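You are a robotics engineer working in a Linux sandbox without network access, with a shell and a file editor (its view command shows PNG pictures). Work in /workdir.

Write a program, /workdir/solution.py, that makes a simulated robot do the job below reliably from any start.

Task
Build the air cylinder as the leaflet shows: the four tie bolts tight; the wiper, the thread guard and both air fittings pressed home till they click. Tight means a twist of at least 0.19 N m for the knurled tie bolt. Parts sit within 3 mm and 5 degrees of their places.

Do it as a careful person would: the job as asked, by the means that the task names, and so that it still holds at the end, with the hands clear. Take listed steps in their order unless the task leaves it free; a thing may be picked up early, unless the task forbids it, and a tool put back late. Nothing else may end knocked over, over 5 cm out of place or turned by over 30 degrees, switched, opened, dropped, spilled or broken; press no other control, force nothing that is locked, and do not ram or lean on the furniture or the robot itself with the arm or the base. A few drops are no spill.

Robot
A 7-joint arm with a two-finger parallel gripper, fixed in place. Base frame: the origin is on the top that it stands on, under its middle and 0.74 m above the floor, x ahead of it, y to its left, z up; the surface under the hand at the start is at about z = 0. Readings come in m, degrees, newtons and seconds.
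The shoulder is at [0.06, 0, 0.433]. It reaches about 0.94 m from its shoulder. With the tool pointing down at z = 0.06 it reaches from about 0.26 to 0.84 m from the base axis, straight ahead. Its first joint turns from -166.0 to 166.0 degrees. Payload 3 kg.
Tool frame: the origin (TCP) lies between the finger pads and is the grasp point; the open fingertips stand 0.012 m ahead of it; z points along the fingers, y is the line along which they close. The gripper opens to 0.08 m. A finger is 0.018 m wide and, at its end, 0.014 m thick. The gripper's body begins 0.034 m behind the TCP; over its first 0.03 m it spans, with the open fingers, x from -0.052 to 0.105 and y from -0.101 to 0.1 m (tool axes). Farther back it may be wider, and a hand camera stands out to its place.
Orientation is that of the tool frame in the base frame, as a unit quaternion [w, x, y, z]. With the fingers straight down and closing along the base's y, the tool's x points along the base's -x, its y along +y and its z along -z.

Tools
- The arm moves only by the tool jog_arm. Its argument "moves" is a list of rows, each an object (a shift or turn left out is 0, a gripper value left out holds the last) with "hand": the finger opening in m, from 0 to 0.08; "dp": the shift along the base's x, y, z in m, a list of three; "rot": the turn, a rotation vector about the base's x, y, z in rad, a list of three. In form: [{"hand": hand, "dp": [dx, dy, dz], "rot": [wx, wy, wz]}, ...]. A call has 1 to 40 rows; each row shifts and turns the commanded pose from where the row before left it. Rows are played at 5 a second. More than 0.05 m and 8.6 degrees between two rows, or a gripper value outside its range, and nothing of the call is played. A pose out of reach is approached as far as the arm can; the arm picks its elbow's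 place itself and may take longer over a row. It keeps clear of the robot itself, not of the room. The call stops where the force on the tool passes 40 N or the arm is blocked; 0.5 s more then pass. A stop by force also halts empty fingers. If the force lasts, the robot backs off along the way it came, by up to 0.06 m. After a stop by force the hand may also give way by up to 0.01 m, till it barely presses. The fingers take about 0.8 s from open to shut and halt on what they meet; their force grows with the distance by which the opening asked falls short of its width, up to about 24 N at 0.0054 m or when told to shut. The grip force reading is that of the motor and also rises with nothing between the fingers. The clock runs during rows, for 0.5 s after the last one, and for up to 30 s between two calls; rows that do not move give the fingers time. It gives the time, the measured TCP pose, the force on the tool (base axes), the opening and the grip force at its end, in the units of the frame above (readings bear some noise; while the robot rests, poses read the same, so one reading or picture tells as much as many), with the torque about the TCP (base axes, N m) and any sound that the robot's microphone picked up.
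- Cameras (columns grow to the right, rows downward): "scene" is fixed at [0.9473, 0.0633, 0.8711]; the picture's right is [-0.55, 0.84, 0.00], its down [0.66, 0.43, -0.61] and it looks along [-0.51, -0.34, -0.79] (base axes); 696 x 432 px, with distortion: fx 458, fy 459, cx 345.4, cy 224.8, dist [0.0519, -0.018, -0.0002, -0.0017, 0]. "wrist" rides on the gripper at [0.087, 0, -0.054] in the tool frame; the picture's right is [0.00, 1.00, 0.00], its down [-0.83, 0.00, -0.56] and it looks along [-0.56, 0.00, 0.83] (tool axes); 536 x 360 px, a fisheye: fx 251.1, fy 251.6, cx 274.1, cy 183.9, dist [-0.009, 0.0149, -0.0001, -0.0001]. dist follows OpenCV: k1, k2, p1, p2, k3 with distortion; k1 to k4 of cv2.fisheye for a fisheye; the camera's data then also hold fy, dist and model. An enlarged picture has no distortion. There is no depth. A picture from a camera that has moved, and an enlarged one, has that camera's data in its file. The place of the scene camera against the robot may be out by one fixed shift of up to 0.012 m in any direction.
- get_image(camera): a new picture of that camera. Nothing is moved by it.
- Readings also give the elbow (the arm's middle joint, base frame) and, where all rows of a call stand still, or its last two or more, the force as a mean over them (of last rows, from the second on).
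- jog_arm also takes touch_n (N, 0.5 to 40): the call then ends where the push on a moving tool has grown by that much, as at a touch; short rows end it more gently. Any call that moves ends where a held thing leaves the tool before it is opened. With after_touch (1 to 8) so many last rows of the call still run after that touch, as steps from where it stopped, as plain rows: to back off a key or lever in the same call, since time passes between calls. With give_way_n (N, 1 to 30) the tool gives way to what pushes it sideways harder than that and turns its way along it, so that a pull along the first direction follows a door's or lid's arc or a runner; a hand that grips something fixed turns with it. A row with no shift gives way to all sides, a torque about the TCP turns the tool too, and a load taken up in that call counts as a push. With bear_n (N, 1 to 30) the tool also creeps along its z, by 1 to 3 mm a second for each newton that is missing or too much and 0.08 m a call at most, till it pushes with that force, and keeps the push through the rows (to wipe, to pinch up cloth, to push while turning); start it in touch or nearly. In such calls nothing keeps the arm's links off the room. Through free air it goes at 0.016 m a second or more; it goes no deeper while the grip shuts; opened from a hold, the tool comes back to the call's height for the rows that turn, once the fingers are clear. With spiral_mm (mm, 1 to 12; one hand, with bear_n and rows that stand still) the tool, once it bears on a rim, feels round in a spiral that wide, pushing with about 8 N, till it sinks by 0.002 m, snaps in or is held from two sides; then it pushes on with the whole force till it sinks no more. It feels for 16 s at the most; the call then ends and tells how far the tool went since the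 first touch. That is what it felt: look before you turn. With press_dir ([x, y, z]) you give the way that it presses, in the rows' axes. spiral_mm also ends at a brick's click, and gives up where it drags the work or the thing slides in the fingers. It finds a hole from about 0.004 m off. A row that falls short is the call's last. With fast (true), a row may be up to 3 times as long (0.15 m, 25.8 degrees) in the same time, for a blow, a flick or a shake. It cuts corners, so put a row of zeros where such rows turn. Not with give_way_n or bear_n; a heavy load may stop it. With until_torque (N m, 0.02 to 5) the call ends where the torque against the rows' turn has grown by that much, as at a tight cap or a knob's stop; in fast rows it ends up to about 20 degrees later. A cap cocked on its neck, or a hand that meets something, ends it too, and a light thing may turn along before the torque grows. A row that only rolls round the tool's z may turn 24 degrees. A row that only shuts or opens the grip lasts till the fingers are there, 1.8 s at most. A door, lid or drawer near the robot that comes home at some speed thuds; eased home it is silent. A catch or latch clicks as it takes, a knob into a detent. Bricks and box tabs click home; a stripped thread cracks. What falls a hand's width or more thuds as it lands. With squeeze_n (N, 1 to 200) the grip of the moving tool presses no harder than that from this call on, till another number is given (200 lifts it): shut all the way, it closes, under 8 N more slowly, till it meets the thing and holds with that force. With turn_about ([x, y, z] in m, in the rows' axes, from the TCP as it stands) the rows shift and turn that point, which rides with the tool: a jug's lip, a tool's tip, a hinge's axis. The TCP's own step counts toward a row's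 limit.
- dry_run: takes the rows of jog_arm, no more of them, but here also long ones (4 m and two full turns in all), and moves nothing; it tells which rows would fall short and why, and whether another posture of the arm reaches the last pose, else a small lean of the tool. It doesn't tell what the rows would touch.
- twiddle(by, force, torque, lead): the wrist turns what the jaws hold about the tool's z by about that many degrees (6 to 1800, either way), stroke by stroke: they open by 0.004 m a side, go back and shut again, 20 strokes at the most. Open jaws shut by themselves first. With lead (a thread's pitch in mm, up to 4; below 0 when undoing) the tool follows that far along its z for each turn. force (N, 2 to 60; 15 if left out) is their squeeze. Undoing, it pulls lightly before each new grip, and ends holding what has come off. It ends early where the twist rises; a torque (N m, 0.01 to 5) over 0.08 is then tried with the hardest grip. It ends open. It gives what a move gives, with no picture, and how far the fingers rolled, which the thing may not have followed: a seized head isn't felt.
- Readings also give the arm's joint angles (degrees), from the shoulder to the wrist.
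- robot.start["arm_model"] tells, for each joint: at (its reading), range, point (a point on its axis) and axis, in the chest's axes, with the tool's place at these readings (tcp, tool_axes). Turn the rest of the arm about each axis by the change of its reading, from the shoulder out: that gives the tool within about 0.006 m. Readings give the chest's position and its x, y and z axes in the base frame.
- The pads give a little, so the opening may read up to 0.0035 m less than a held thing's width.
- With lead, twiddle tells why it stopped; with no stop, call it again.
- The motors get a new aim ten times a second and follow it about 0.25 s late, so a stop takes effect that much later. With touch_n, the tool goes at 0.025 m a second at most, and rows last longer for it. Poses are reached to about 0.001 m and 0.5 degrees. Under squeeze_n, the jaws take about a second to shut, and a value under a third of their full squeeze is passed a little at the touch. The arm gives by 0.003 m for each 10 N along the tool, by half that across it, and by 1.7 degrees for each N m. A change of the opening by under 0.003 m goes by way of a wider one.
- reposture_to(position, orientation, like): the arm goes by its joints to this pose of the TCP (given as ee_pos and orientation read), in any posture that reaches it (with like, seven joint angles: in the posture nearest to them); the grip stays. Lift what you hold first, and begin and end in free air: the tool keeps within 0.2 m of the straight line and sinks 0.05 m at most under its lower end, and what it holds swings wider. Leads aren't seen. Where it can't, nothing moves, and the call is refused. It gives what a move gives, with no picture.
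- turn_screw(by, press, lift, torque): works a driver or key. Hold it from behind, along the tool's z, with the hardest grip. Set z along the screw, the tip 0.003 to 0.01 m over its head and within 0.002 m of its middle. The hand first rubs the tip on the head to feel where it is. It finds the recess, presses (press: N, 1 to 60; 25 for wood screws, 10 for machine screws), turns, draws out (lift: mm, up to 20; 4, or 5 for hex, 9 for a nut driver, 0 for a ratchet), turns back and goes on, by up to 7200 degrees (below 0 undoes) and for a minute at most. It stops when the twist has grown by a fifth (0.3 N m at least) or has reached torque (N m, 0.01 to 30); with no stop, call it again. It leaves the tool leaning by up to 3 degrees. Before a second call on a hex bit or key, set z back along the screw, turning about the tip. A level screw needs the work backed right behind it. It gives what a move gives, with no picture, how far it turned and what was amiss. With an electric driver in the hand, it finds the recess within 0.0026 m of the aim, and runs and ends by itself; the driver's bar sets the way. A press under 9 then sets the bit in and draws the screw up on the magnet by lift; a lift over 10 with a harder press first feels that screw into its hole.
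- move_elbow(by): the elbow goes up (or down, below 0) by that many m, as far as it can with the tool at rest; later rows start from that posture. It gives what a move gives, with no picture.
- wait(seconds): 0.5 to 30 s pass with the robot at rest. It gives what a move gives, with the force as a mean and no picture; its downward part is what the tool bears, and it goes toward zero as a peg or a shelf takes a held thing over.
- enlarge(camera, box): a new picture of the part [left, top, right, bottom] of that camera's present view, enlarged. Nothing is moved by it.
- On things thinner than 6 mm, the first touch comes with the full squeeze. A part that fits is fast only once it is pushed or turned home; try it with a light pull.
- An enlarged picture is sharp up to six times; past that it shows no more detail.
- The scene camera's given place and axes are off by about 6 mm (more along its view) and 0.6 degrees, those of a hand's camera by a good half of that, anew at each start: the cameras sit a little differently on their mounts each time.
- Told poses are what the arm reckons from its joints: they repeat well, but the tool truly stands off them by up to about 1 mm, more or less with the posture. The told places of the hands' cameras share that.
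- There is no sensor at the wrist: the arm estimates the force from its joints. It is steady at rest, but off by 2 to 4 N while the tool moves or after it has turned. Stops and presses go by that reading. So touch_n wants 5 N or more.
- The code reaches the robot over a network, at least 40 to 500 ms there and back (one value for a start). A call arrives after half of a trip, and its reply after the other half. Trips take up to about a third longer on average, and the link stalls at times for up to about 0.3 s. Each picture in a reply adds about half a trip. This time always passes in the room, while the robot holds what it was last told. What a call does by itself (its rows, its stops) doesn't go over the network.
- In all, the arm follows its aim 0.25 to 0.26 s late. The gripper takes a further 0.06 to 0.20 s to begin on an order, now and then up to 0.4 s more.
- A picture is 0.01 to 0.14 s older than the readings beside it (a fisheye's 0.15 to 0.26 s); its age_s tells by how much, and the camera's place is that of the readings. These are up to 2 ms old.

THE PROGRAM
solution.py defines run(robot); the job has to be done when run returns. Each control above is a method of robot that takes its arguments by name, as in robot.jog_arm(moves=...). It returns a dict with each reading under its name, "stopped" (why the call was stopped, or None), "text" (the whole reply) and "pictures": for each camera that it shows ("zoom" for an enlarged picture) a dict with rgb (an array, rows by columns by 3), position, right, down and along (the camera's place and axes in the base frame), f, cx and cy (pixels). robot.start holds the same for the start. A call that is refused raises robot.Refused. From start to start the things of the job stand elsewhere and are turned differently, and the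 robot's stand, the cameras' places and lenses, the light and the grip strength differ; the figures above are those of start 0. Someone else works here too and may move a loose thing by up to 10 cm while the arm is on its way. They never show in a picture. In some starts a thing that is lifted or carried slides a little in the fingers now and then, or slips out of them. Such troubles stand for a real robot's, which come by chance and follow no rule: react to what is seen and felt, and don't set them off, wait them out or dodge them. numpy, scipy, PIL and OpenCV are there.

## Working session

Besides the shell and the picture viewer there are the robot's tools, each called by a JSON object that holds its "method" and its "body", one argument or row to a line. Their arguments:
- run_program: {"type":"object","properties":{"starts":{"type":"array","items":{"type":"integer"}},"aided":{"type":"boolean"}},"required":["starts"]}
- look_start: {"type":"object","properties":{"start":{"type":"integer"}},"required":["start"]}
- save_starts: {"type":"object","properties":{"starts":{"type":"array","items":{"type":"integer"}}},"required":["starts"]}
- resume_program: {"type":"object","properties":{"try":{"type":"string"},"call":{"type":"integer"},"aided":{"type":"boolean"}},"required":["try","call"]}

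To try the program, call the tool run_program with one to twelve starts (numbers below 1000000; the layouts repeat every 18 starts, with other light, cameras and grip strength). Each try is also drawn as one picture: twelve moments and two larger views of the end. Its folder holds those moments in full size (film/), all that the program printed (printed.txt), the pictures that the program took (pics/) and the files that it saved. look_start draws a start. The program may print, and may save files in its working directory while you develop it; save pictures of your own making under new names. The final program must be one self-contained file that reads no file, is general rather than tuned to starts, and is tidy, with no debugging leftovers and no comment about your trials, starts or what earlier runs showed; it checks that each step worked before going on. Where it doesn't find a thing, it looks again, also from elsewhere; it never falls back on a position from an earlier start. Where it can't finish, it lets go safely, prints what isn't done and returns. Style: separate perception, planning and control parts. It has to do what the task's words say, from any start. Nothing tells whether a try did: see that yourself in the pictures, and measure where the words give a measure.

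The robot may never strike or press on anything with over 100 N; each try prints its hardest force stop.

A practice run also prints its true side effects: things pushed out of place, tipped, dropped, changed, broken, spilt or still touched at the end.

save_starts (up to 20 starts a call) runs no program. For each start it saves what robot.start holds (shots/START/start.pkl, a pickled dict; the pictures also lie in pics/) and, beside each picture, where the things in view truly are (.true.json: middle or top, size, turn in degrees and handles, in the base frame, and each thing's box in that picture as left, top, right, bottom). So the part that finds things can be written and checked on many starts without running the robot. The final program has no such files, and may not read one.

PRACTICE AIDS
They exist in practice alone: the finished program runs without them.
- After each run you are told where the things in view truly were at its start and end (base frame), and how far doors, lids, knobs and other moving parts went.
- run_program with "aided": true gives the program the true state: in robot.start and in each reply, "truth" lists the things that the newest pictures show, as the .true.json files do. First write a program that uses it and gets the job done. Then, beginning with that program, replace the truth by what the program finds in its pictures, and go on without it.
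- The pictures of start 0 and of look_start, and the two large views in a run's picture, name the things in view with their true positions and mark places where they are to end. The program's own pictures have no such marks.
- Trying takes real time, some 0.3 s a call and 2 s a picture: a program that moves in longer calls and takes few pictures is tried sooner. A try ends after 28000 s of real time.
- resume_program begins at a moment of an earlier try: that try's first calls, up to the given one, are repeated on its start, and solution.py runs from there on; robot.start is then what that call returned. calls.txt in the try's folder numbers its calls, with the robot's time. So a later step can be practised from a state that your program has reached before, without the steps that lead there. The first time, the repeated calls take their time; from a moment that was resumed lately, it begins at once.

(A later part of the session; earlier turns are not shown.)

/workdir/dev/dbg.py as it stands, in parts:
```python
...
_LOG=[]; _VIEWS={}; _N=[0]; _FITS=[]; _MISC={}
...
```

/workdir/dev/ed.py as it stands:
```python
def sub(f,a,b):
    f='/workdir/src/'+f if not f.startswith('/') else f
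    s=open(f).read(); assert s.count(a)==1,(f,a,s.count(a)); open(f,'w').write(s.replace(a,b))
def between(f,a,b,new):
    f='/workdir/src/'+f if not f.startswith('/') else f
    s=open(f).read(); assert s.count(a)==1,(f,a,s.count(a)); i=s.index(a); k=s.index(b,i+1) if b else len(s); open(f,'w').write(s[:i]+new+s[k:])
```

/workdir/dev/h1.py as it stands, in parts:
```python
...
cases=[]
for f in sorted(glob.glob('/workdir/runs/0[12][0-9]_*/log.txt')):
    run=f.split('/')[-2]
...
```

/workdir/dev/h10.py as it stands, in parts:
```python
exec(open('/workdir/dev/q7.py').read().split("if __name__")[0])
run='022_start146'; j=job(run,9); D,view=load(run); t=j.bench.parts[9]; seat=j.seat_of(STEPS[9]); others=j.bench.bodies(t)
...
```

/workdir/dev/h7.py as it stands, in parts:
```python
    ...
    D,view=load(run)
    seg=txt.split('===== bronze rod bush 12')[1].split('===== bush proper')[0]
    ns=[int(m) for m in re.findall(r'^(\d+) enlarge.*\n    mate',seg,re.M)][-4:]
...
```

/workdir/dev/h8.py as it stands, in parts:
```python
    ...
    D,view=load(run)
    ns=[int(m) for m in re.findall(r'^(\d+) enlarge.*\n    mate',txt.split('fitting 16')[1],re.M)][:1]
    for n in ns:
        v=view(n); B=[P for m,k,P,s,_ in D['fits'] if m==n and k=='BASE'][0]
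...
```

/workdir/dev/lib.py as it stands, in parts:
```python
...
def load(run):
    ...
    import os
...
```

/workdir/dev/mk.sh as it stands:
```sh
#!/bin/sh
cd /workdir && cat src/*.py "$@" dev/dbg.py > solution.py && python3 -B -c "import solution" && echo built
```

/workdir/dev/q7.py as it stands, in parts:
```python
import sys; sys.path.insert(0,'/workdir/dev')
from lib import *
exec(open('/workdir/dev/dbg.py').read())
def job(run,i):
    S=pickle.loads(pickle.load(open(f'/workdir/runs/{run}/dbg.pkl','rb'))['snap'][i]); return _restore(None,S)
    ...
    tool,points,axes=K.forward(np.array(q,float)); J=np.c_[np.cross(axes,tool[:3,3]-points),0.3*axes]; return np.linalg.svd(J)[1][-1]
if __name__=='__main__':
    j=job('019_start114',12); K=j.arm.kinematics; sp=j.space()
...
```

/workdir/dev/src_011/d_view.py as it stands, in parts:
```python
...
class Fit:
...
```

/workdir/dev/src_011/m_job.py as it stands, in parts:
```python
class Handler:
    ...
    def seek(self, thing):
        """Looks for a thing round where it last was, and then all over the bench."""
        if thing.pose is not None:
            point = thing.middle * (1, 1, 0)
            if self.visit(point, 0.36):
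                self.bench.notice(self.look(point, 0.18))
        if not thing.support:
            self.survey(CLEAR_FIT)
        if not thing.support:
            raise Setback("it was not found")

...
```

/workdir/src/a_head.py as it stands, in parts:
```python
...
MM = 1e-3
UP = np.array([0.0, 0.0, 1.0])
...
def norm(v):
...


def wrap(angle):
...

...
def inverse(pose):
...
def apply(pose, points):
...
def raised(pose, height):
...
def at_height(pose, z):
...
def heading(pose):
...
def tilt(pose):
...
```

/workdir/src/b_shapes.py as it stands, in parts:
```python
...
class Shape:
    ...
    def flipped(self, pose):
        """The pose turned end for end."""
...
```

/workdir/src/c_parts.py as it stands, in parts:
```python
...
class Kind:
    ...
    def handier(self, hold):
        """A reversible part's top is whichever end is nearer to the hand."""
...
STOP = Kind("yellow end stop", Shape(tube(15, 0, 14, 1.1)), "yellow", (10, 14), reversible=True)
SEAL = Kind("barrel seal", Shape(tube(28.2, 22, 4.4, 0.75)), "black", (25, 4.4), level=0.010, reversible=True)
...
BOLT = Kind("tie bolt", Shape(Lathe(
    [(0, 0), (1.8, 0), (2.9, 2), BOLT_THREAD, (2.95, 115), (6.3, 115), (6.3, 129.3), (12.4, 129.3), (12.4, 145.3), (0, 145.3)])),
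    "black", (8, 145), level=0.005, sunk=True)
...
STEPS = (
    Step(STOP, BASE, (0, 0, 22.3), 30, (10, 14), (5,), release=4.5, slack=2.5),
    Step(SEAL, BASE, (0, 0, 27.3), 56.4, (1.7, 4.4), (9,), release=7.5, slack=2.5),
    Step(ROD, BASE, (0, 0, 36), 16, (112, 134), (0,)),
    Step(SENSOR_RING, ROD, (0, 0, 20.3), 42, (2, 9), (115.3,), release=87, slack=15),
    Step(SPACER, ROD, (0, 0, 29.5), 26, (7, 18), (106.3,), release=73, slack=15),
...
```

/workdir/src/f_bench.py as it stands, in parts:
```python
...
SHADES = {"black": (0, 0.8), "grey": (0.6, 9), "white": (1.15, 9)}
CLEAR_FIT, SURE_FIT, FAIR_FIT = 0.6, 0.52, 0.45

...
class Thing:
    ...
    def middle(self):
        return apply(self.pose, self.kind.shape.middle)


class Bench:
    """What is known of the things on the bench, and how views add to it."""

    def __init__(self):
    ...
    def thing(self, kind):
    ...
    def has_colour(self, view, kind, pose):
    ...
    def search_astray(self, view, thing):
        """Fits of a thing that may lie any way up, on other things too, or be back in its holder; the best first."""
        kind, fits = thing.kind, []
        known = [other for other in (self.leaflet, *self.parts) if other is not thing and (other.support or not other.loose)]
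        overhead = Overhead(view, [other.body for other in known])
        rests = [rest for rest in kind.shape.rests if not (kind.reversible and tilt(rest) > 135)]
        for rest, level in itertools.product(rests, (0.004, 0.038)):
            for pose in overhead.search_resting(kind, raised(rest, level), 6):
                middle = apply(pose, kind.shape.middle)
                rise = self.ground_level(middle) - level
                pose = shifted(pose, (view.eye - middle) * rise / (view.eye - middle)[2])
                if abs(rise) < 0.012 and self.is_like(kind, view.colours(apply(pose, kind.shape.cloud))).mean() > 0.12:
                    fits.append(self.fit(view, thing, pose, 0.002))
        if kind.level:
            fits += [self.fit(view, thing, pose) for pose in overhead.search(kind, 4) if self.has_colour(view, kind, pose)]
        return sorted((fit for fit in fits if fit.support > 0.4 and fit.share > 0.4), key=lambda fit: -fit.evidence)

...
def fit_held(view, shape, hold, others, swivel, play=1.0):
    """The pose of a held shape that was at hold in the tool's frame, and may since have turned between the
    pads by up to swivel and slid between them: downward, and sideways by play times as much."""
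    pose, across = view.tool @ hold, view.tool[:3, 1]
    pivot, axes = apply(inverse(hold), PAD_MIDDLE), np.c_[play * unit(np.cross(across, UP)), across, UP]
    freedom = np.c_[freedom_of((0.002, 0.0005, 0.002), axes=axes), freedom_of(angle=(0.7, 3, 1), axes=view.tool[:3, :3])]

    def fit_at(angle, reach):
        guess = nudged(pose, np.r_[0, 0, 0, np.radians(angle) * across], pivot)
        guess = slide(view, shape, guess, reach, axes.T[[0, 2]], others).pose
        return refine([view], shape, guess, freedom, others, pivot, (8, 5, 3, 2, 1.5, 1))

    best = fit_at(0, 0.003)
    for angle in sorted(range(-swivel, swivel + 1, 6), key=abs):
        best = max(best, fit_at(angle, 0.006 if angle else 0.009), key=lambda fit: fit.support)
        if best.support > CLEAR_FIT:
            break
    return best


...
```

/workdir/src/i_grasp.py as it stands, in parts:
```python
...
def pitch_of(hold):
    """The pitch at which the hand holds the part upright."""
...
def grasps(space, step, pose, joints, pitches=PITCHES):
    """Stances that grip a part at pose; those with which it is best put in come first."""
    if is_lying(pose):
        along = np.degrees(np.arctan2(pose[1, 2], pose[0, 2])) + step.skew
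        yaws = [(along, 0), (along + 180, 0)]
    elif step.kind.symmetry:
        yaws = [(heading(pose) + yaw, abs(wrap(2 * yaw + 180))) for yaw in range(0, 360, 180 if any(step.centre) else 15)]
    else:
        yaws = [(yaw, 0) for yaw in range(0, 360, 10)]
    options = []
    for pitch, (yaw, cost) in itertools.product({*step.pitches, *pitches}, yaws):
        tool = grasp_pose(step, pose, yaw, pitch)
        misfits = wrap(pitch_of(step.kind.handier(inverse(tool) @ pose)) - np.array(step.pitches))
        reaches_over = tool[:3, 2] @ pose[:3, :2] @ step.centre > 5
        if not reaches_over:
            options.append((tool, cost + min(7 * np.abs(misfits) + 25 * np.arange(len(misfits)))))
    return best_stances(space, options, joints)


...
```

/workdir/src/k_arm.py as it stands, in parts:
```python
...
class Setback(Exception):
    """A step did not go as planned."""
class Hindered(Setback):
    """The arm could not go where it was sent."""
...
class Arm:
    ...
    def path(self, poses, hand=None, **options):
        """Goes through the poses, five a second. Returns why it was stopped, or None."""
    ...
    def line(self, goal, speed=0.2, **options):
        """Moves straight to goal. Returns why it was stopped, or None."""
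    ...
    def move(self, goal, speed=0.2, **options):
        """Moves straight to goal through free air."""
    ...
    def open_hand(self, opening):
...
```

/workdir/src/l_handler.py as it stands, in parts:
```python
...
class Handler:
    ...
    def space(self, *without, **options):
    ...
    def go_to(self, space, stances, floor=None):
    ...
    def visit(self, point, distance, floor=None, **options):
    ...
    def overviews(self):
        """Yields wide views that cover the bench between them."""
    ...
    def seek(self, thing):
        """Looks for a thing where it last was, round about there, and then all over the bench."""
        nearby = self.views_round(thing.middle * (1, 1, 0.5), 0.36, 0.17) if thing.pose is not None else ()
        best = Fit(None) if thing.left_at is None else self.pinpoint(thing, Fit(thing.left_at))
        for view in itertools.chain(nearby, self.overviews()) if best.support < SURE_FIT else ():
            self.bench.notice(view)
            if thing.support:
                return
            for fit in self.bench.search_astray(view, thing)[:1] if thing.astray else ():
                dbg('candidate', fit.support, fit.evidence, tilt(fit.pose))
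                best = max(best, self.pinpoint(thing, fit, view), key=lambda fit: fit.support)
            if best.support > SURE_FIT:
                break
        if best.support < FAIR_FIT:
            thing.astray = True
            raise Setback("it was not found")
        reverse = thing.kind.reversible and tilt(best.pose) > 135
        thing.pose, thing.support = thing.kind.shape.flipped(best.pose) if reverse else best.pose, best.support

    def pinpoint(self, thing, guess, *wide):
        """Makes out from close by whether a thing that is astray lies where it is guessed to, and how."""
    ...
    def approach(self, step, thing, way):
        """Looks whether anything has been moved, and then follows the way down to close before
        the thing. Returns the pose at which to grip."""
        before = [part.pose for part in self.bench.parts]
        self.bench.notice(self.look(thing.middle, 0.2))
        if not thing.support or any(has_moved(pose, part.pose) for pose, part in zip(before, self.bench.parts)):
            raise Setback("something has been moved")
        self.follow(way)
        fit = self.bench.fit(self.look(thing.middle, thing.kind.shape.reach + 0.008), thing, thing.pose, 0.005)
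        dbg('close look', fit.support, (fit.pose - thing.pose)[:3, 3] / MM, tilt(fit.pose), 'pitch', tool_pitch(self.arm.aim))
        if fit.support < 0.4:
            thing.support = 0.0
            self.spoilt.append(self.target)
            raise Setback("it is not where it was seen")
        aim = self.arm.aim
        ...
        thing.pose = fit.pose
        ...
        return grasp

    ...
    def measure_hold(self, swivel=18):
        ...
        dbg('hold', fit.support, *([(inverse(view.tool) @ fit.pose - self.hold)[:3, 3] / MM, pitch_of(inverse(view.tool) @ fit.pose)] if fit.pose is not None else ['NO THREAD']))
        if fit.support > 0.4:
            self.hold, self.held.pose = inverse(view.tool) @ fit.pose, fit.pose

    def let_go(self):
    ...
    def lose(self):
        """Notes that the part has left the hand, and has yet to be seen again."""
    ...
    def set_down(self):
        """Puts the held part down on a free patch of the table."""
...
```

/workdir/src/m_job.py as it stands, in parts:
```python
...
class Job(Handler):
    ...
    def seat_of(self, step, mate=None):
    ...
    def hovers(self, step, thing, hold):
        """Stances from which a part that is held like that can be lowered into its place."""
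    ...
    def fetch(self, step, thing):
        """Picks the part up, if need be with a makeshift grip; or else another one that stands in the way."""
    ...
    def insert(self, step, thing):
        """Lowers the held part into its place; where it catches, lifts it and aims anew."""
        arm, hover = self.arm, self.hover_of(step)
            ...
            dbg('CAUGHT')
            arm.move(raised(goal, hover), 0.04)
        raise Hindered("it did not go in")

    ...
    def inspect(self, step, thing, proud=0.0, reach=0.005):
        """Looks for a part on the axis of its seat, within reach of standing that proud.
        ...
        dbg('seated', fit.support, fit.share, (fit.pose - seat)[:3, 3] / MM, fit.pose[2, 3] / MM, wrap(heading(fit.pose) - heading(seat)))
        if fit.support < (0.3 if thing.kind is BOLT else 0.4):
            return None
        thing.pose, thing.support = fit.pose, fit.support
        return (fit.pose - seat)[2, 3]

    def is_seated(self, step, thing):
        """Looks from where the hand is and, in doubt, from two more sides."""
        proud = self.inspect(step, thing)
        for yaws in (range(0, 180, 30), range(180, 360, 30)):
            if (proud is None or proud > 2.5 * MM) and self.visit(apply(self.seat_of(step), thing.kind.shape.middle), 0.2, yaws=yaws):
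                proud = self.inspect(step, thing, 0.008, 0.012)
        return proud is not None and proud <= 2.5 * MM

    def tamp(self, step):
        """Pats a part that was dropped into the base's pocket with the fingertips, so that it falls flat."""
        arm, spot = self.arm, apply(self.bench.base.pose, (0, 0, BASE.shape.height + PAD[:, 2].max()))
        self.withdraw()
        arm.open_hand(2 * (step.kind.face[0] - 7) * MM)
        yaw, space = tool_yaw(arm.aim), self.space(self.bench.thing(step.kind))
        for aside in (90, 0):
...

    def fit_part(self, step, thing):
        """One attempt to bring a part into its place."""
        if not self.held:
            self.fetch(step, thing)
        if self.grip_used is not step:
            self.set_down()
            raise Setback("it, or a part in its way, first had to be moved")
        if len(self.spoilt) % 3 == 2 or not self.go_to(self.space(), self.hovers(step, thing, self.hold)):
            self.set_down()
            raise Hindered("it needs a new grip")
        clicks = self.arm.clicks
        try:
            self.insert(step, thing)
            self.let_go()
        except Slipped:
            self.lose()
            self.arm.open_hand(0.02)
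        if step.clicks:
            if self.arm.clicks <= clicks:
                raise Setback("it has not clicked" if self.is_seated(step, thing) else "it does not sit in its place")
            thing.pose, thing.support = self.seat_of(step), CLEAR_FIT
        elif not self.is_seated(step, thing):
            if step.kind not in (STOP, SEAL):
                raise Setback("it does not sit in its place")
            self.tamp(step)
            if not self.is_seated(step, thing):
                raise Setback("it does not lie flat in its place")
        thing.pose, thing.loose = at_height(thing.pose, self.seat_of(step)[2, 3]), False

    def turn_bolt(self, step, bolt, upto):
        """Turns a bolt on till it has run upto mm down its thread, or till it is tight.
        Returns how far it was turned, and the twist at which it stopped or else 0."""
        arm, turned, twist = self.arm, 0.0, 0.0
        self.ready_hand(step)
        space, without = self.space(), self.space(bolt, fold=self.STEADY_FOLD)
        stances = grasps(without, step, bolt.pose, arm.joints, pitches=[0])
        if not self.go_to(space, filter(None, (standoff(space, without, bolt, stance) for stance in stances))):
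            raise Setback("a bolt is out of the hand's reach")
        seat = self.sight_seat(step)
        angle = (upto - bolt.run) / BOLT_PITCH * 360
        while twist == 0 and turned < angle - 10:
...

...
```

View /workdir/pics/a.png

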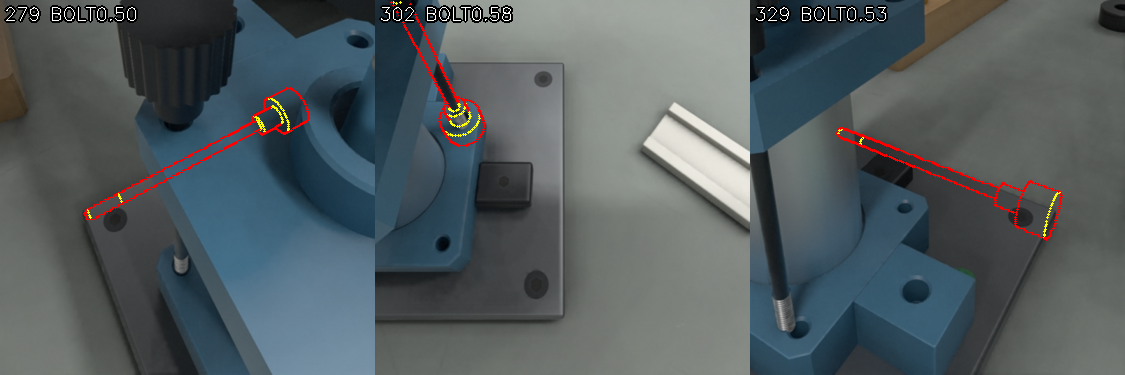

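```bash
cd /workdir; python3 - <<'E'
import sys; sys.path.insert(0,'/workdir/dev')
from ed import *
sub('l_handler.py','"""Looks for a thing where it last was, round about there, and then all over the bench."""','"""Looks for a thing round where it last was, and then all over the bench."""')
sub('l_handler.py','''        best = Fit(None) if thing.left_at is None else self.pinpoint(thing, Fit(thing.left_at))
        for view in itertools.chain(nearby, self.overviews()) if best.support < SURE_FIT else ():''','''        best = Fit(None)
        for view in itertools.chain(nearby, self.overviews()):''')
sub('l_handler.py','if best.support > SURE_FIT:','if best.support > CLEAR_FIT:')
sub('l_handler.py','''        reverse = thing.kind.reversible and tilt(best.pose) > 135
        thing.pose, thing.support = thing.kind.shape.flipped(best.pose) if reverse else best.pose, best.support
''','''        thing.adopt(best)
''')
sub('f_bench.py','CLEAR_FIT, SURE_FIT, FAIR_FIT = 0.6, 0.52, 0.45','CLEAR_FIT, FAIR_FIT, WEAK_FIT = 0.6, 0.45, 0.4')
sub('f_bench.py','''        return apply(self.pose, self.kind.shape.middle)
''','''        return apply(self.pose, self.kind.shape.middle)

    def adopt(self, fit):
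        reverse = self.kind.reversible and tilt(fit.pose) > 135
        self.pose, self.support = self.kind.shape.flipped(fit.pose) if reverse else fit.pose, fit.support
''')
sub('f_bench.py','if fit.support > 0.4 and fit.share > 0.4','if fit.support > WEAK_FIT and fit.share > 0.4')
sub('l_handler.py','if fit.support < 0.4:','if fit.support < WEAK_FIT:')
sub('l_handler.py','if fit.support > 0.4:','if fit.support > WEAK_FIT:')
sub('m_job.py','''        if fit.support < (0.3 if thing.kind is BOLT else 0.4):
            return None
        thing.pose, thing.support = fit.pose, fit.support
''','''        if fit.support < WEAK_FIT:
            return None
        thing.adopt(fit)
''')
sub('m_job.py','''            arm.move(raised(goal, hover), 0.04)
''','''            if arm.line(raised(goal, hover), 0.025, touch_n=18):
                return
''')
sub('m_job.py','where it catches, lifts it and aims anew."""','where it catches, lifts it and aims anew, unless it is stuck fast."""')
between('m_job.py','    def is_seated(','    def tamp(','''    def is_seated(self, step, thing):
        """Looks from where the hand is and, in doubt, from more sides."""
        seat = self.seat_of(step)
        self.inspect(step, thing)
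        for yaws in (range(0, 180, 30), range(180, 360, 30)):
            if not thing.is_at(seat) and self.visit(apply(seat, thing.kind.shape.middle), 0.2, yaws=yaws):
                self.inspect(step, thing, 0.008, 0.012)
        if not thing.is_at(seat):
            fit = self.pinpoint(thing, Fit(thing.pose if thing.support else raised(seat, 2 * MM)))
            if fit.support > max(FAIR_FIT, thing.support):
                thing.adopt(fit)
        return thing.is_at(seat)

''')
sub('f_bench.py','''    def adopt(self, fit):''','''    def is_at(self, pose):
        """Whether it has been seen to stand at that pose."""
        if not self.support:
            return False
        ends = np.outer((0, self.kind.shape.height), UP)
        askew = self.kind.symmetry and abs(wrap(heading(self.pose) - heading(pose))) > 1.8
        return not askew and np.abs(apply(self.pose, ends) - apply(pose, ends)).max() < 2.5 * MM and tilt(self.pose) < 4

    def adopt(self, fit):''')
between('m_job.py','    def fit_part(','    def turn_bolt(','''    def fit_part(self, step, thing):
        """One attempt to bring a part into its place, unless it was lost over that place and has fallen in."""
        seat = self.seat_of(step)
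        lost_there = thing.astray and not (self.held or thing.support) and thing.is_over(seat)
        if not (lost_there and self.is_seated(step, thing)) or step.clicks:
            self.bring(step, thing)
            self.put_in(step, thing)
        thing.pose, thing.loose = at_height(thing.pose, seat[2, 3]), False

    def bring(self, step, thing):
        """Carries the part to over its place."""
        if not self.held:
            self.fetch(step, thing)
        if self.grip_used is not step:
            self.set_down()
            raise Setback("it, or a part in its way, first had to be moved")
        if len(self.spoilt) % 3 == 2 or not self.go_to(self.space(), self.hovers(step, thing, self.hold)):
            self.set_down()
            raise Hindered("it needs a new grip")

    def put_in(self, step, thing):
        """Puts the part in, lets go, and makes sure that it has clicked or is seen to sit there."""
        clicks = self.arm.clicks
        try:
            self.insert(step, thing)
            self.let_go()
        except Slipped:
            self.lose()
            self.arm.open_hand(0.02)
        if step.clicks:
            if self.arm.clicks <= clicks:
                raise Setback("it has not clicked")
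            thing.adopt(Fit(self.seat_of(step), CLEAR_FIT))
        elif not self.is_seated(step, thing):
            if step.kind not in (STOP, SEAL):
                raise Setback("it does not sit in its place")
            self.tamp(step)
            thing.support = 0.0
            raise Setback("it did not lie flat in its place")

''')
sub('f_bench.py','''    def is_at(self, pose):''','''    def is_over(self, pose):
        return self.pose is not None and norm((self.middle - pose[:3, 3])[:2]) < 0.05

    def is_at(self, pose):''')
E
grep -n "SURE_FIT" src/*.py dev/mock*.py; cat > dev/h11.py <<'E'
exec(open('/workdir/dev/q7.py').read().split("if __name__")[0])
# support of inspect on EMPTY seats, using the view taken after the previous step
R={}
for f in sorted(glob.glob('/workdir/runs/020_*/log.txt')):
    run=f.split('/')[-2]; D,view=load(run); txt=open(f).read().replace('===== bush proper','')
    for i in (0,1,2,3,4,5,6,7,8,9,12):
        if i not in D['snap']: continue
        j=job(run,i); n0=_N[0]; st=STEPS[i]; t=j.bench.parts[i]
        ns=[n for n in D['views'] if n<=n0][-1:] if i else list(D['views'])[2:5]
        for n in ns:
            j.look=lambda *a: view(n); k=len(_LOG); t.support=0
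            j.inspect(st,t,.008,.012); x=_LOG[-1].split(); R.setdefault(i,[]).append((round(float(x[1]),2),bool(t.is_at(j.seat_of(st)))))
for i,r in R.items(): print(i,sorted(r)[-4:])
E
python3 dev/h11.py
```

```text
Traceback (most recent call last):
  File "/workdir/dev/h11.py", line 12, in <module>
    j.inspect(st,t,.008,.012); x=_LOG[-1].split(); R.setdefault(i,[]).append((round(float(x[1]),2),bool(t.is_at(j.seat_of(st)))))
    ~~~~~~~~~^^^^^^^^^^^^^^^^
  File "/workdir/src/m_job.py", line 138, in inspect
    dbg('seated', fit.support, fit.share, (fit.pose - seat)[:3, 3] / MM, fit.pose[2, 3] / MM, wrap(heading(fit.pose) - heading(seat)))
    ^^^
NameError: name 'dbg' is not defined
```

```bash
cd /workdir; sed -i "s#^def job(run,i):#import lib; lib.dbg=dbg\ndef job(run,i):#" dev/q7.py; python3 dev/h11.py
```

```text
0 [(0.61, False), (0.64, False), (0.68, True), (0.69, True)]
1 [(0.23, False), (0.23, False), (0.24, False), (0.28, False)]
2 [(0.12, False), (0.13, False), (0.13, False), (0.13, False)]
3 [(0.34, False), (0.38, False), (0.4, True), (0.76, False)]
4 [(0.11, False), (0.11, False), (0.12, False), (0.13, False)]
5 [(0.12, False), (0.12, False), (0.13, False), (0.13, False)]
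6 [(0.12, False), (0.14, False), (0.15, False), (0.28, False)]
7 [(0.56, False), (0.56, False), (0.56, True), (0.59, True)]
8 [(0.22, False), (0.26, False), (0.31, False), (0.38, False)]
9 [(0.0, False), (0.0, False), (0.0, False), (0.0, False)]
12 [(0.19, False), (0.23, False), (0.24, False), (0.39, False)]
```

```bash
cd /workdir; cat > dev/h12.py <<'E'
exec(open('/workdir/dev/q7.py').read().split("if __name__")[0])
R={}
for f in sorted(glob.glob('/workdir/runs/0[12][0-9]_*/log.txt')):
    run=f.split('/')[-2]
    if run<'017': continue
    D,view=load(run); txt=open(f).read().replace('===== bush proper','')
    for part in txt.split('=====')[1:]:
        i=int(part.split('\n')[0].split()[-1]); m=re.findall(r'^(\d+) enlarge.*\n    seated (\S+) (\S+)',part,re.M)
        if not m or float(m[-1][1])<.4 or i not in D.get('snap',{}): continue
        n=int(m[-1][0]); b=Bench(); b.table_colour=pickle.loads(D['snap'][i])['colour']; P=[p for k,_,p,s,_ in D['fits'] if k==n][-1]
        R.setdefault(STEPS[i].kind.name,[]).append((b.has_colour(view(n),STEPS[i].kind,P),float(m[-1][2])))
for i,r in R.items(): r=np.array(r); print(i,int(r[:,0].sum()),len(r),r[:,1].min().round(2))
E
python3 dev/h12.py
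```

```text
yellow end stop 47 47 0.63
barrel seal 47 47 0.63
piston rod 44 47 0.28
sensor ring 47 47 0.62
stroke spacer 24 47 0.6
bumper ring 28 46 0.71
cylinder barrel 45 47 0.58
cylinder head 43 44 0.68
tie bolt 145 146 0.3
bronze rod bush 17 21 0.54
rod wiper 8 8 0.81
red thread guard 6 6 1.0
yellow air fitting 9 9 0.73
green air fitting 9 9 0.92
```

```bash
cd /workdir; python3 - <<'E'
import sys; sys.path.insert(0,'/workdir/dev')
from ed import *
sub('m_job.py','''        if fit.support < WEAK_FIT:
            return None''','''        vivid = thing.kind.colour in ("yellow", "green", "red")
        if fit.support < WEAK_FIT or fit.share < 0.25 or (vivid and not self.bench.has_colour(view, thing.kind, fit.pose)):
            return None''')
E
python3 dev/h11.py; cat dev/mock.py | head -90; cat dev/mock4.py
```

```text
0 [(0.61, False), (0.64, False), (0.68, False), (0.69, False)]
1 [(0.23, False), (0.23, False), (0.24, False), (0.28, False)]
2 [(0.12, False), (0.13, False), (0.13, False), (0.13, False)]
3 [(0.34, False), (0.38, False), (0.4, False), (0.76, False)]
4 [(0.11, False), (0.11, False), (0.12, False), (0.13, False)]
5 [(0.12, False), (0.12, False), (0.13, False), (0.13, False)]
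6 [(0.12, False), (0.14, False), (0.15, False), (0.28, False)]
7 [(0.56, False), (0.56, False), (0.56, True), (0.59, True)]
8 [(0.22, False), (0.26, False), (0.31, False), (0.38, False)]
9 [(0.0, False), (0.0, False), (0.0, False), (0.0, False)]
12 [(0.19, False), (0.23, False), (0.24, False), (0.39, False)]
# kinematic mock: runs the job's logic and planner on the saved layouts, with perception stubbed
import sys; sys.path.insert(0,'/workdir/dev')
from lib import *
import lib
L=pickle.load(open('/workdir/dev/snaps.pkl','rb'))
LOG=[]
lib.dbg=lambda *a: LOG.append(a)
class Robot:
    class Refused(Exception): pass
    def __init__(s,n):
        s.start=pickle.load(open(f'/workdir/shots/{n}/start.pkl','rb')); s.k=Kinematics(s.start); s.p=tool_of(s.start); s.q=np.array(s.start['joint angles']); s.w=.08; s.n=0
    def rep(s,st=None,text='',**k):
        s.n+=1
        return dict(ee_pos=s.p[:3,3].copy(),orientation=np.roll(Rotation.from_matrix(s.p[:3,:3]).as_quat(),1),opening=s.w,stopped=st,text=text,contact_force=[0,0,0],**{'joint angles':s.q,'mean force':[0,0,0]},**k)
    def wait(s,seconds): return s.rep()
    def reposture_to(s,position,orientation,like):
        s.p=tool_of(dict(ee_pos=position,orientation=orientation)); s.q=np.array(like); LOG.append(('swing',s.q)); return s.rep()
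    def twiddle(s,by,torque,lead,force):
        s.w=.0377; s.step=STEPS[12]; R=s.__dict__.setdefault('R',{}); k=tuple((s.p[:2,3]*50+.37).round()); d=min(by,2190-R.get(k,0)); R[k]=R.get(k,0)+d; LOG.append(('tw',s.q.round()))
        return s.rep('the twist at the wrist rose to the torque asked for' if d<by else None,**{'fingers rolled':d})
    def jog_arm(s,moves,**o):
        assert len(moves)<=40; st=None; j=s.job
        for m in moves:
            assert norm(m.get('dp',0))<=.05 and norm(m.get('rot',0))<.15,m
            s.p=nudged(s.p,np.r_[m.get('dp',[0,0,0]),m.get('rot',[0,0,0])])
            if 'hand' in m: s.w=m['hand'] or s.w-.014
        text=''
        if j.held and 'touch_n' in o:
            d=(s.p@j.hold-j.seat_of(s.step))[:3,3]
            if norm(d[:2])<.01 and d[2]<0: s.p=raised(s.p,-d[2]); st="touch on the row's line"; text='heard: click'*s.step.clicks
        q=s.q
        for it in range(300):
            tool,P,A=s.k.forward(q); miss=np.r_[s.p[:3,3]-tool[:3,3],.3*to_rotvec(s.p[:3,:3]@tool[:3,:3].T)]
            if norm(miss)<2e-4: break
            J=np.c_[np.cross(A,tool[:3,3]-P),.3*A]
            for _ in range(3):
                d=np.degrees(J@np.linalg.solve(J.T@J+2e-5*np.eye(6),miss)); w=q+d*min(1,2/abs(d).max()); c=np.clip(w,*s.k.limits.T)
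                if (c==w).all(): break
                J=J*(c==w)[:,None]
            q=c
        else: print('UNREACHABLE',s.step.kind.name,s.p[:3,3])
        s.q=q; g=j.space().arm_gap(q)
        if g<-.002: print('ARM GAP',s.step.kind.name,round(g*1000),q.round())
        return s.rep(st,text)
Job.ATTEMPTS=5
_route=Space.route
def route(s,a,g,f,air):
    r=_route(s,a,g,f,air)
    if r: LOG.append(('route','v'*len(r[1])+'!'*(air<.01)))
    return r
Space.route=route
class V:
    def __init__(s,tool): s.tool=tool
Camera.take=lambda s,tool,*a: V(tool)
Bench.notice=lambda *a,**k: None
Bench.fit=lambda s,v,t,p,r=0: Fit(p,.8,1)
lib.refine=lambda v,s,p,*a,**k: Fit(p,.8,1)
lib.slide=lambda v,s,p,*a,**k: Fit(p,.8,1)
lib.fit_held=lambda v,s,h,*a,**k: Fit(v.tool@h,.8,1)
lib.fit_thread=lambda v,p: p
def _seek(j,t):
    if t.astray:
        sh=t.kind.shape; rest=max(sh.rests,key=lambda r:r[2,:3]@t.pose[2,:3] if t.kind.symmetry else -abs(tilt(r)-tilt(t.pose)))
        t.pose=frame(turn('z',heading(t.pose@inverse(rest)) if t.kind.symmetry else np.degrees(np.arctan2(t.pose[1,2],t.pose[0,2]))),t.middle*(1,1,0))@rest
    t.support=.8
Handler.seek=_seek
_ins=Job.inspect
Job.inspect=lambda j,st,t,proud=0.,reach=.005:_ins(j,st,t,-.0058 if proud<0 else proud,reach)
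def setup(n):
    r=Robot(n); j=r.job=Job(r); r.step=STEPS[0]
    for t,(p,s,l) in zip(j.bench.things,L[n]['things']): t.pose,t.support,t.loose=p,s,l
    return r,j
if __name__=='__main__':
  for n in map(int,sys.argv[1:]):
    r,j=setup(n); t0=time.time(); out=[]
    for i,st in enumerate(STEPS):
        r.step=st; LOG.clear()
        try: j.do(i)
        except Setback as e: print('  FAIL',st.kind.name,e); j.held=None; j.arm.gripping=False; j.bench.parts[i].pose=j.seat_of(st); j.bench.parts[i].loose=False
        out.append('/'.join(str(round(a[-1])) for a in LOG if a[0]=='close look')+'f'*sum(a[0]=='swing' and abs(a[1][4])>np.clip(50+2*a[1][5],50,130) for a in LOG)+''.join(a[1] for a in LOG if a[0]=='route'))
        if i==12: out.append(str([(int(a[1][3]),int(a[1][4])) for a in LOG if a[0]=='tw'][-4:]))
    print(n,' '.join(out),'calls',r.n,'cpu %.0f'%(time.time()-t0),flush=True)
# random astray poses in the mock: seed count steps...
import sys; sys.path.insert(0,'/workdir/dev')
from mock import *
import io,contextlib
Job.tighten=lambda j:None
def one(seed,i):
    rng=np.random.default_rng(seed); lay=int(rng.integers(18)); r,j=setup(lay)
    for st,t in list(zip(STEPS,j.bench.parts))[:i]: t.pose=j.seat_of(st); t.loose=False
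    th=j.bench.parts[i]; sh=th.kind.shape; p0=th.middle*(1,1,0); b=j.bench.base.pose[:3,3]
    pts=Space(j.arm.kinematics,j.bench.bodies(th),.08).points; pts=pts[pts[:,2]<.11]; tree=spatial.cKDTree(pts[:,:2])
    while 1:
        rest=sh.rests[rng.integers(1,len(sh.rests))]; p=p0+(b-p0)*rng.uniform()**3+rng.normal(0,.06,3)*(1,1,0)
        pose=frame(turn('z',rng.uniform(0,360)),p)@rest
        if tree.query(apply(pose,sh.cloud)[:,:2])[0].min()>.004 and not (th.kind.reversible and tilt(rest)>135) and j.arm.kinematics.distance(p)<.78: break
    th.pose,th.astray,th.support=pose,True,.8; r.step=STEPS[i]; LOG.clear(); t0=time.time(); o=io.StringIO()
    with contextlib.redirect_stdout(o):
        try: j.do(i); res='ok'
        except Setback as e: res=f'FAIL {e}'
    print(seed,i,th.kind.name,'lay',lay,(p[:2]/MM).round(),round(tilt(pose)),res,' '.join(f'{a[0][0]}{round(a[-1])}' for a in LOG if a[0] in('close look','set down')),[l[:40] for l in o.getvalue().splitlines() if l[:3].isupper()][:2],round(time.time()-t0),flush=True)
if __name__=='__main__':
    a=list(map(int,sys.argv[1:]))
    for i in a[2:]:
        for s in range(a[0],a[0]+a[1]): one(s,i)
```

```bash
cd /workdir; python3 - <<'E'
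import sys; sys.path.insert(0,'/workdir/dev')
from ed import *
sub('m_job.py','("yellow", "green", "red")','("yellow", "green", "red", "blue")')
sub('/workdir/dev/mock.py','Bench.notice=','Bench.has_colour=lambda *a: True\nBench.notice=')
E
python3 dev/h11.py | grep '^7'; export OMP_NUM_THREADS=1; (timeout 500 python3 dev/mock4.py 0 3 13 > /tmp/m1.txt 2>&1 &) ; timeout 500 python3 dev/mock4.py 0 2 12 14 ; sleep 45; cat /tmp/m1.txt; python3 dev/sum2.py 020_start130 13
```

```text
7 [(0.56, False), (0.56, False), (0.56, False), (0.59, False)]
0 12 bronze rod bush lay 15 [355. 201.] 180 ok c-10 s178 c-38 s110 c-43 s1 c0 [] 68
1 12 bronze rod bush lay 8 [303. 186.] 180 ok c-43 s109 c-43 [] 44
0 14 red thread guard lay 15 [249. 667.] 180 ok c-38 s114 c-38 [] 36
1 14 red thread guard lay 8 [356. 548.] 90 ok c-30 [] 18
0 13 rod wiper lay 15 [474. 251.] 180 ok c-20 s180 c-38 s110 c-56 s6 c0 [] 64
1 13 rod wiper lay 8 [388. 211.] 180 ok c-38 s110 c-56 [] 48
2 13 rod wiper lay 15 [455. 209.] 180 ok c-20 s180 c-38 s110 c-56 s6 c0 [] 67
13 [160] look434:0.57/p25 slip c.77 P455(178,0.55,136) look462:0.48/p-43 hold468:0.59/137 setdown472/105 <it needs a new grip> c.83 P483(91,0.66,139) look490:0.61/p10 hold496:0.69/-81 setdown499/89 <it needs a new grip> c.81 P510(90,0.63,110) look517:0.50/p-10 hold523:0.62/80 setdown526/88 <it needs a new grip> c.83 P537(91,0.68,148) look544:0.55/p-10 hold550:0.75/-100 setdown553/92 <it needs a new grip> c.78 P564(90,0.63,110) look571:0.59/p-48 hold577:0.69/42 hold582:0.64/42 d0 click
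```

```bash
cd /workdir; python3 - <<'E'
import sys; sys.path.insert(0,'/workdir/dev')
from ed import *
sub('i_grasp.py','''        misfits = wrap(pitch_of(step.kind.handier(inverse(tool) @ pose)) - np.array(step.pitches))
''','''        misfits = np.abs(wrap(pitch_of(step.kind.handier(inverse(tool) @ pose)) - np.array(step.pitches)))
''')
sub('i_grasp.py','min(7 * np.abs(misfits) + 25 * np.arange(len(misfits)))','min(7 * misfits + 30 * np.maximum(misfits - 125, 0) + 25 * np.arange(len(misfits)))')
E
export OMP_NUM_THREADS=1; (timeout 500 python3 dev/mock4.py 0 3 13 > /tmp/m1.txt 2>&1 &) ; timeout 500 python3 dev/mock.py 1;  cat /tmp/m1.txt; dev/mk.sh; python3 -c "import solution"
```

```text
1 0!! 0!! 18!! 18!! 0!! 0!! -56!! 0!! 0!! 0!! 0!! -10!! 0!!!!!!!!!!!! [(129, 0), (123, 1), (136, 0), (117, 1)] 0!! 0!! 0!! -57!! calls 327 cpu 138
0 13 rod wiper lay 15 [474. 251.] 180 ok c-20 s180 c-48 s96 c-56 s6 c0 [] 67
1 13 rod wiper lay 8 [388. 211.] 180 ok c-48 s96 c-56 [] 52
built
```

{"method": "run_program", "body": {
  "starts": [158,159,160,161,162,163,164,165,166,167,168,169],
  "aided": true
}}

```text
start 158: the program ran to its end; ended at 52 s after 29 calls; force stops 0; side effects: none; picture: runs/023_start158/film.png
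truly, at the start (base frame, m): barrel seal middle [0.247, 0.516, 0.012], turned -80.0 degrees; yellow end stop middle [0.504, 0.328, 0.007], turned -57.0 degrees; cylinder barrel middle [0.287, 0.678, 0.045], turned -84.0 degrees; piston rod middle [0.413, 0.501, 0.075], turned -12.0 degrees; sensor ring middle [0.421, 0.595, 0.005], turned 153.0 degrees; stroke spacer middle [0.489, 0.465, 0.009], turned -163.0 degrees; bumper ring middle [0.261, 0.416, 0.005], turned -17.0 degrees; cylinder head middle [0.151, 0.343, 0.021], turned 101.0 degrees; bronze rod bush middle [0.2, -0.083, 0.014], turned 155.0 degrees; knurled tie bolt middle [0.389, 0.02, 0.077], turned -89.0 degrees; knurled tie bolt middle [0.389, -0.043, 0.077], turned -89.0 degrees; knurled tie bolt middle [0.391, -0.101, 0.077], turned -89.0 degrees; knurled tie bolt middle [0.391, -0.163, 0.077], turned -89.0 degrees; rod wiper middle [0.315, 0.102, 0.009], turned 138.0 degrees; red thread guard middle [0.173, 0.632, 0.01], turned -90.0 degrees; green air fitting middle [0.33, -0.012, 0.045], turned -89.0 degrees
truly, at the end (base frame, m): barrel seal middle [0.247, 0.516, 0.012], turned -80.0 degrees; yellow end stop middle [0.504, 0.328, 0.007], turned -57.0 degrees; cylinder barrel middle [0.287, 0.678, 0.045], turned -84.0 degrees; piston rod middle [0.413, 0.501, 0.075], turned -12.0 degrees; sensor ring middle [0.421, 0.595, 0.005], turned 153.0 degrees; stroke spacer middle [0.489, 0.465, 0.009], turned -163.0 degrees; bumper ring middle [0.261, 0.416, 0.005], turned -17.0 degrees; cylinder head middle [0.151, 0.343, 0.021], turned 101.0 degrees; bronze rod bush middle [0.2, -0.083, 0.014], turned 155.0 degrees; knurled tie bolt middle [0.389, 0.02, 0.077], turned -89.0 degrees; knurled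 tie bolt middle [0.389, -0.043, 0.077], turned -89.0 degrees; knurled tie bolt middle [0.391, -0.101, 0.077], turned -89.0 degrees; knurled tie bolt middle [0.391, -0.163, 0.077], turned -89.0 degrees; rod wiper middle [0.315, 0.102, 0.009], turned 138.0 degrees; red thread guard middle [0.173, 0.632, 0.01], turned -90.0 degrees; green air fitting middle [0.33, -0.012, 0.045], turned -89.0 degrees
Traceback (most recent call last):
  File "solution.py", line 2089, in run
    try: _run(_Spy(robot))
         ~~~~^^^^^^^^^^^^^
  File "solution.py", line 2048, in run
    Job(robot).run()
    ~~~~~~~~~~~~~~^^
  File "solution.py", line 2035, in run
    self.persist("looking round", self.prepare)
    ~~~~~~~~~~~~^^^^^^^^^^^^^^^^^^^^^^^^^^^^^^^
  File "solution.py", line 2007, in persist
    return action(*arguments)
  File "solution.py", line 2000, in prepare
    self.bench.notice(view, 0.8)
    ~~~~~~~~~~~~~~~~~^^^^^^^^^^^
  File "solution.py", line 826, in notice
    for pose in overhead.search(kind, 4 + 2 * len(alike)):
                ~~~~~~~~~~~~~~~^^^^^^^^^^^^^^^^^^^^^^^^^^
  File "solution.py", line 605, in search
    rims, whole = kind.shape.rims(kind.face[1] * MM), (slice(0, None), slice(0, None))
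                  ~~~~~~~~~~~~~~~^^^^^^^^^^^^^^^^^^^
  File "solution.py", line 240, in rims
    return rows[np.linspace(0, len(rows) - 1, 71).astype(int)]
           ~~~~^^^^^^^^^^^^^^^^^^^^^^^^^^^^^^^^^^^^^^^^^^^^^^^
IndexError: index 0 is out of bounds for axis 0 with size 0

start 159: the program ran to its end; ended at 53 s after 29 calls; force stops 0; side effects: none; picture: runs/023_start159/film.png
truly, at the start (base frame, m): barrel seal middle [0.222, 0.539, 0.012], turned -90.0 degrees; yellow end stop middle [0.454, 0.729, 0.007], turned 0.0 degrees; cylinder barrel middle [0.159, 0.392, 0.045], turned -134.0 degrees; piston rod middle [0.376, 0.626, 0.075], turned 73.0 degrees; sensor ring middle [0.148, 0.722, 0.005], turned -119.0 degrees; stroke spacer middle [0.279, 0.698, 0.009], turned 172.0 degrees; bumper ring middle [0.288, 0.513, 0.005], turned -102.0 degrees; cylinder head middle [0.141, 0.266, 0.021], turned -81.0 degrees; bronze rod bush middle [0.315, 0.191, 0.014], turned 128.0 degrees; knurled tie bolt middle [0.491, 0.138, 0.077], turned -103.0 degrees; knurled tie bolt middle [0.476, 0.077, 0.077], turned -103.0 degrees; knurled tie bolt middle [0.464, 0.021, 0.077], turned -103.0 degrees; knurled tie bolt middle [0.448, -0.04, 0.077], turned -103.0 degrees; rod wiper middle [0.437, 0.242, 0.009], turned -42.0 degrees; red thread guard middle [0.207, 0.667, 0.01], turned -73.0 degrees; green air fitting middle [0.426, 0.122, 0.045], turned -103.0 degrees
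truly, at the end (base frame, m): barrel seal middle [0.222, 0.539, 0.012], turned -90.0 degrees; yellow end stop middle [0.454, 0.729, 0.007], turned 0.0 degrees; cylinder barrel middle [0.159, 0.392, 0.045], turned -134.0 degrees; piston rod middle [0.376, 0.626, 0.075], turned 73.0 degrees; sensor ring middle [0.148, 0.722, 0.005], turned -119.0 degrees; stroke spacer middle [0.279, 0.698, 0.009], turned 172.0 degrees; bumper ring middle [0.288, 0.513, 0.005], turned -102.0 degrees; cylinder head middle [0.141, 0.266, 0.021], turned -81.0 degrees; bronze rod bush middle [0.315, 0.191, 0.014], turned 128.0 degrees; knurled tie bolt middle [0.491, 0.138, 0.077], turned -103.0 degrees; knurled tie bolt middle [0.476, 0.077, 0.077], turned -103.0 degrees; knurled tie bolt middle [0.464, 0.021, 0.077], turned -103.0 degrees; knurled tie bolt middle [0.448, -0.04, 0.077], turned -103.0 degrees; rod wiper middle [0.437, 0.242, 0.009], turned -42.0 degrees; red thread guard middle [0.207, 0.667, 0.01], turned -73.0 degrees; green air fitting middle [0.426, 0.122, 0.045], turned -103.0 degrees
Traceback (most recent call last):
  File "solution.py", line 2089, in run
    try: _run(_Spy(robot))
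         ~~~~^^^^^^^^^^^^^
  File "solution.py", line 2048, in run
    Job(robot).run()
    ~~~~~~~~~~~~~~^^
  File "solution.py", line 2035, in run
    self.persist("looking round", self.prepare)
    ~~~~~~~~~~~~^^^^^^^^^^^^^^^^^^^^^^^^^^^^^^^
  File "solution.py", line 2007, in persist
    return action(*arguments)
  File "solution.py", line 2000, in prepare
    self.bench.notice(view, 0.8)
    ~~~~~~~~~~~~~~~~~^^^^^^^^^^^
  File "solution.py", line 826, in notice
    for pose in overhead.search(kind, 4 + 2 * len(alike)):
                ~~~~~~~~~~~~~~~^^^^^^^^^^^^^^^^^^^^^^^^^^
  File "solution.py", line 605, in search
    rims, whole = kind.shape.rims(kind.face[1] * MM), (slice(0, None), slice(0, None))
                  ~~~~~~~~~~~~~~~^^^^^^^^^^^^^^^^^^^
  File "solution.py", line 240, in rims
    return rows[np.linspace(0, len(rows) - 1, 71).astype(int)]
           ~~~~^^^^^^^^^^^^^^^^^^^^^^^^^^^^^^^^^^^^^^^^^^^^^^^
IndexError: index 0 is out of bounds for axis 0 with size 0

start 160: the program ran to its end; ended at 57 s after 29 calls; force stops 0; side effects: none; picture: runs/023_start160/film.png
truly, at the start (base frame, m): barrel seal middle [0.109, 0.451, 0.012], turned -95.0 degrees; yellow end stop middle [0.315, 0.646, 0.007], turned -174.0 degrees; cylinder barrel middle [0.209, 0.718, 0.045], turned 90.0 degrees; piston rod middle [0.352, 0.577, 0.075], turned 161.0 degrees; sensor ring middle [0.433, 0.293, 0.005], turned -113.0 degrees; stroke spacer middle [0.562, 0.542, 0.009], turned 122.0 degrees; bumper ring middle [0.446, 0.423, 0.005], turned 65.0 degrees; cylinder head middle [0.247, 0.133, 0.021], turned -116.0 degrees; bronze rod bush middle [0.201, -0.043, 0.014], turned -127.0 degrees; knurled tie bolt middle [0.415, 0.121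, 0.077], turned -90.0 degrees; knurled tie bolt middle [0.414, 0.058, 0.077], turned -90.0 degrees; knurled tie bolt middle [0.415, 0.001, 0.077], turned -90.0 degrees; knurled tie bolt middle [0.414, -0.062, 0.077], turned -90.0 degrees; rod wiper middle [0.333, -0.149, 0.009], turned -19.0 degrees; red thread guard middle [0.239, 0.598, 0.01], turned 18.0 degrees; green air fitting middle [0.355, 0.09, 0.045], turned -90.0 degrees
truly, at the end (base frame, m): barrel seal middle [0.109, 0.451, 0.012], turned -95.0 degrees; yellow end stop middle [0.315, 0.646, 0.007], turned -174.0 degrees; cylinder barrel middle [0.209, 0.718, 0.045], turned 90.0 degrees; piston rod middle [0.352, 0.577, 0.075], turned 161.0 degrees; sensor ring middle [0.433, 0.293, 0.005], turned -113.0 degrees; stroke spacer middle [0.562, 0.542, 0.009], turned 122.0 degrees; bumper ring middle [0.446, 0.423, 0.005], turned 65.0 degrees; cylinder head middle [0.247, 0.133, 0.021], turned -116.0 degrees; bronze rod bush middle [0.201, -0.043, 0.014], turned -127.0 degrees; knurled tie bolt middle [0.415, 0.121, 0.077], turned -90.0 degrees; knurled tie bolt middle [0.414, 0.058, 0.077], turned -90.0 degrees; knurled tie bolt middle [0.415, 0.001, 0.077], turned -90.0 degrees; knurled tie bolt middle [0.414, -0.062, 0.077], turned -90.0 degrees; rod wiper middle [0.333, -0.149, 0.009], turned -19.0 degrees; red thread guard middle [0.239, 0.598, 0.01], turned 18.0 degrees; green air fitting middle [0.355, 0.09, 0.045], turned -90.0 degrees
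Traceback (most recent call last):
  File "solution.py", line 2089, in run
    try: _run(_Spy(robot))
         ~~~~^^^^^^^^^^^^^
  File "solution.py", line 2048, in run
    Job(robot).run()
    ~~~~~~~~~~~~~~^^
  File "solution.py", line 2035, in run
    self.persist("looking round", self.prepare)
    ~~~~~~~~~~~~^^^^^^^^^^^^^^^^^^^^^^^^^^^^^^^
  File "solution.py", line 2007, in persist
    return action(*arguments)
  File "solution.py", line 2000, in prepare
    self.bench.notice(view, 0.8)
    ~~~~~~~~~~~~~~~~~^^^^^^^^^^^
  File "solution.py", line 826, in notice
    for pose in overhead.search(kind, 4 + 2 * len(alike)):
                ~~~~~~~~~~~~~~~^^^^^^^^^^^^^^^^^^^^^^^^^^
  File "solution.py", line 605, in search
    rims, whole = kind.shape.rims(kind.face[1] * MM), (slice(0, None), slice(0, None))
                  ~~~~~~~~~~~~~~~^^^^^^^^^^^^^^^^^^^
  File "solution.py", line 240, in rims
    return rows[np.linspace(0, len(rows) - 1, 71).astype(int)]
           ~~~~^^^^^^^^^^^^^^^^^^^^^^^^^^^^^^^^^^^^^^^^^^^^^^^
IndexError: index 0 is out of bounds for axis 0 with size 0

start 161: the program ran to its end; ended at 59 s after 29 calls; force stops 0; side effects: none; picture: runs/023_start161/film.png
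truly, at the start (base frame, m): barrel seal middle [0.492, 0.17, 0.012], turned -99.0 degrees; yellow end stop middle [0.671, 0.081, 0.007], turned 106.0 degrees; cylinder barrel middle [0.793, 0.081, 0.045], turned 148.0 degrees; piston rod middle [0.356, 0.123, 0.075], turned -107.0 degrees; sensor ring middle [0.736, 0.215, 0.005], turned -125.0 degrees; stroke spacer middle [0.633, 0.009, 0.009], turned 68.0 degrees; bumper ring middle [0.832, 0.151, 0.005], turned 60.0 degrees; cylinder head middle [0.539, -0.101, 0.021], turned 70.0 degrees; bronze rod bush middle [0.113, -0.173, 0.014], turned 158.0 degrees; knurled tie bolt middle [0.376, -0.354, 0.077], turned -153.0 degrees; knurled tie bolt middle [0.32, -0.382, 0.077], turned -153.0 degrees; knurled tie bolt middle [0.269, -0.408, 0.077], turned -153.0 degrees; knurled tie bolt middle [0.213, -0.436, 0.077], turned -153.0 degrees; rod wiper middle [0.067, -0.238, 0.009], turned 13.0 degrees; red thread guard middle [0.611, 0.3, 0.01], turned 4.0 degrees; green air fitting middle [0.322, -0.315, 0.045], turned -153.0 degrees
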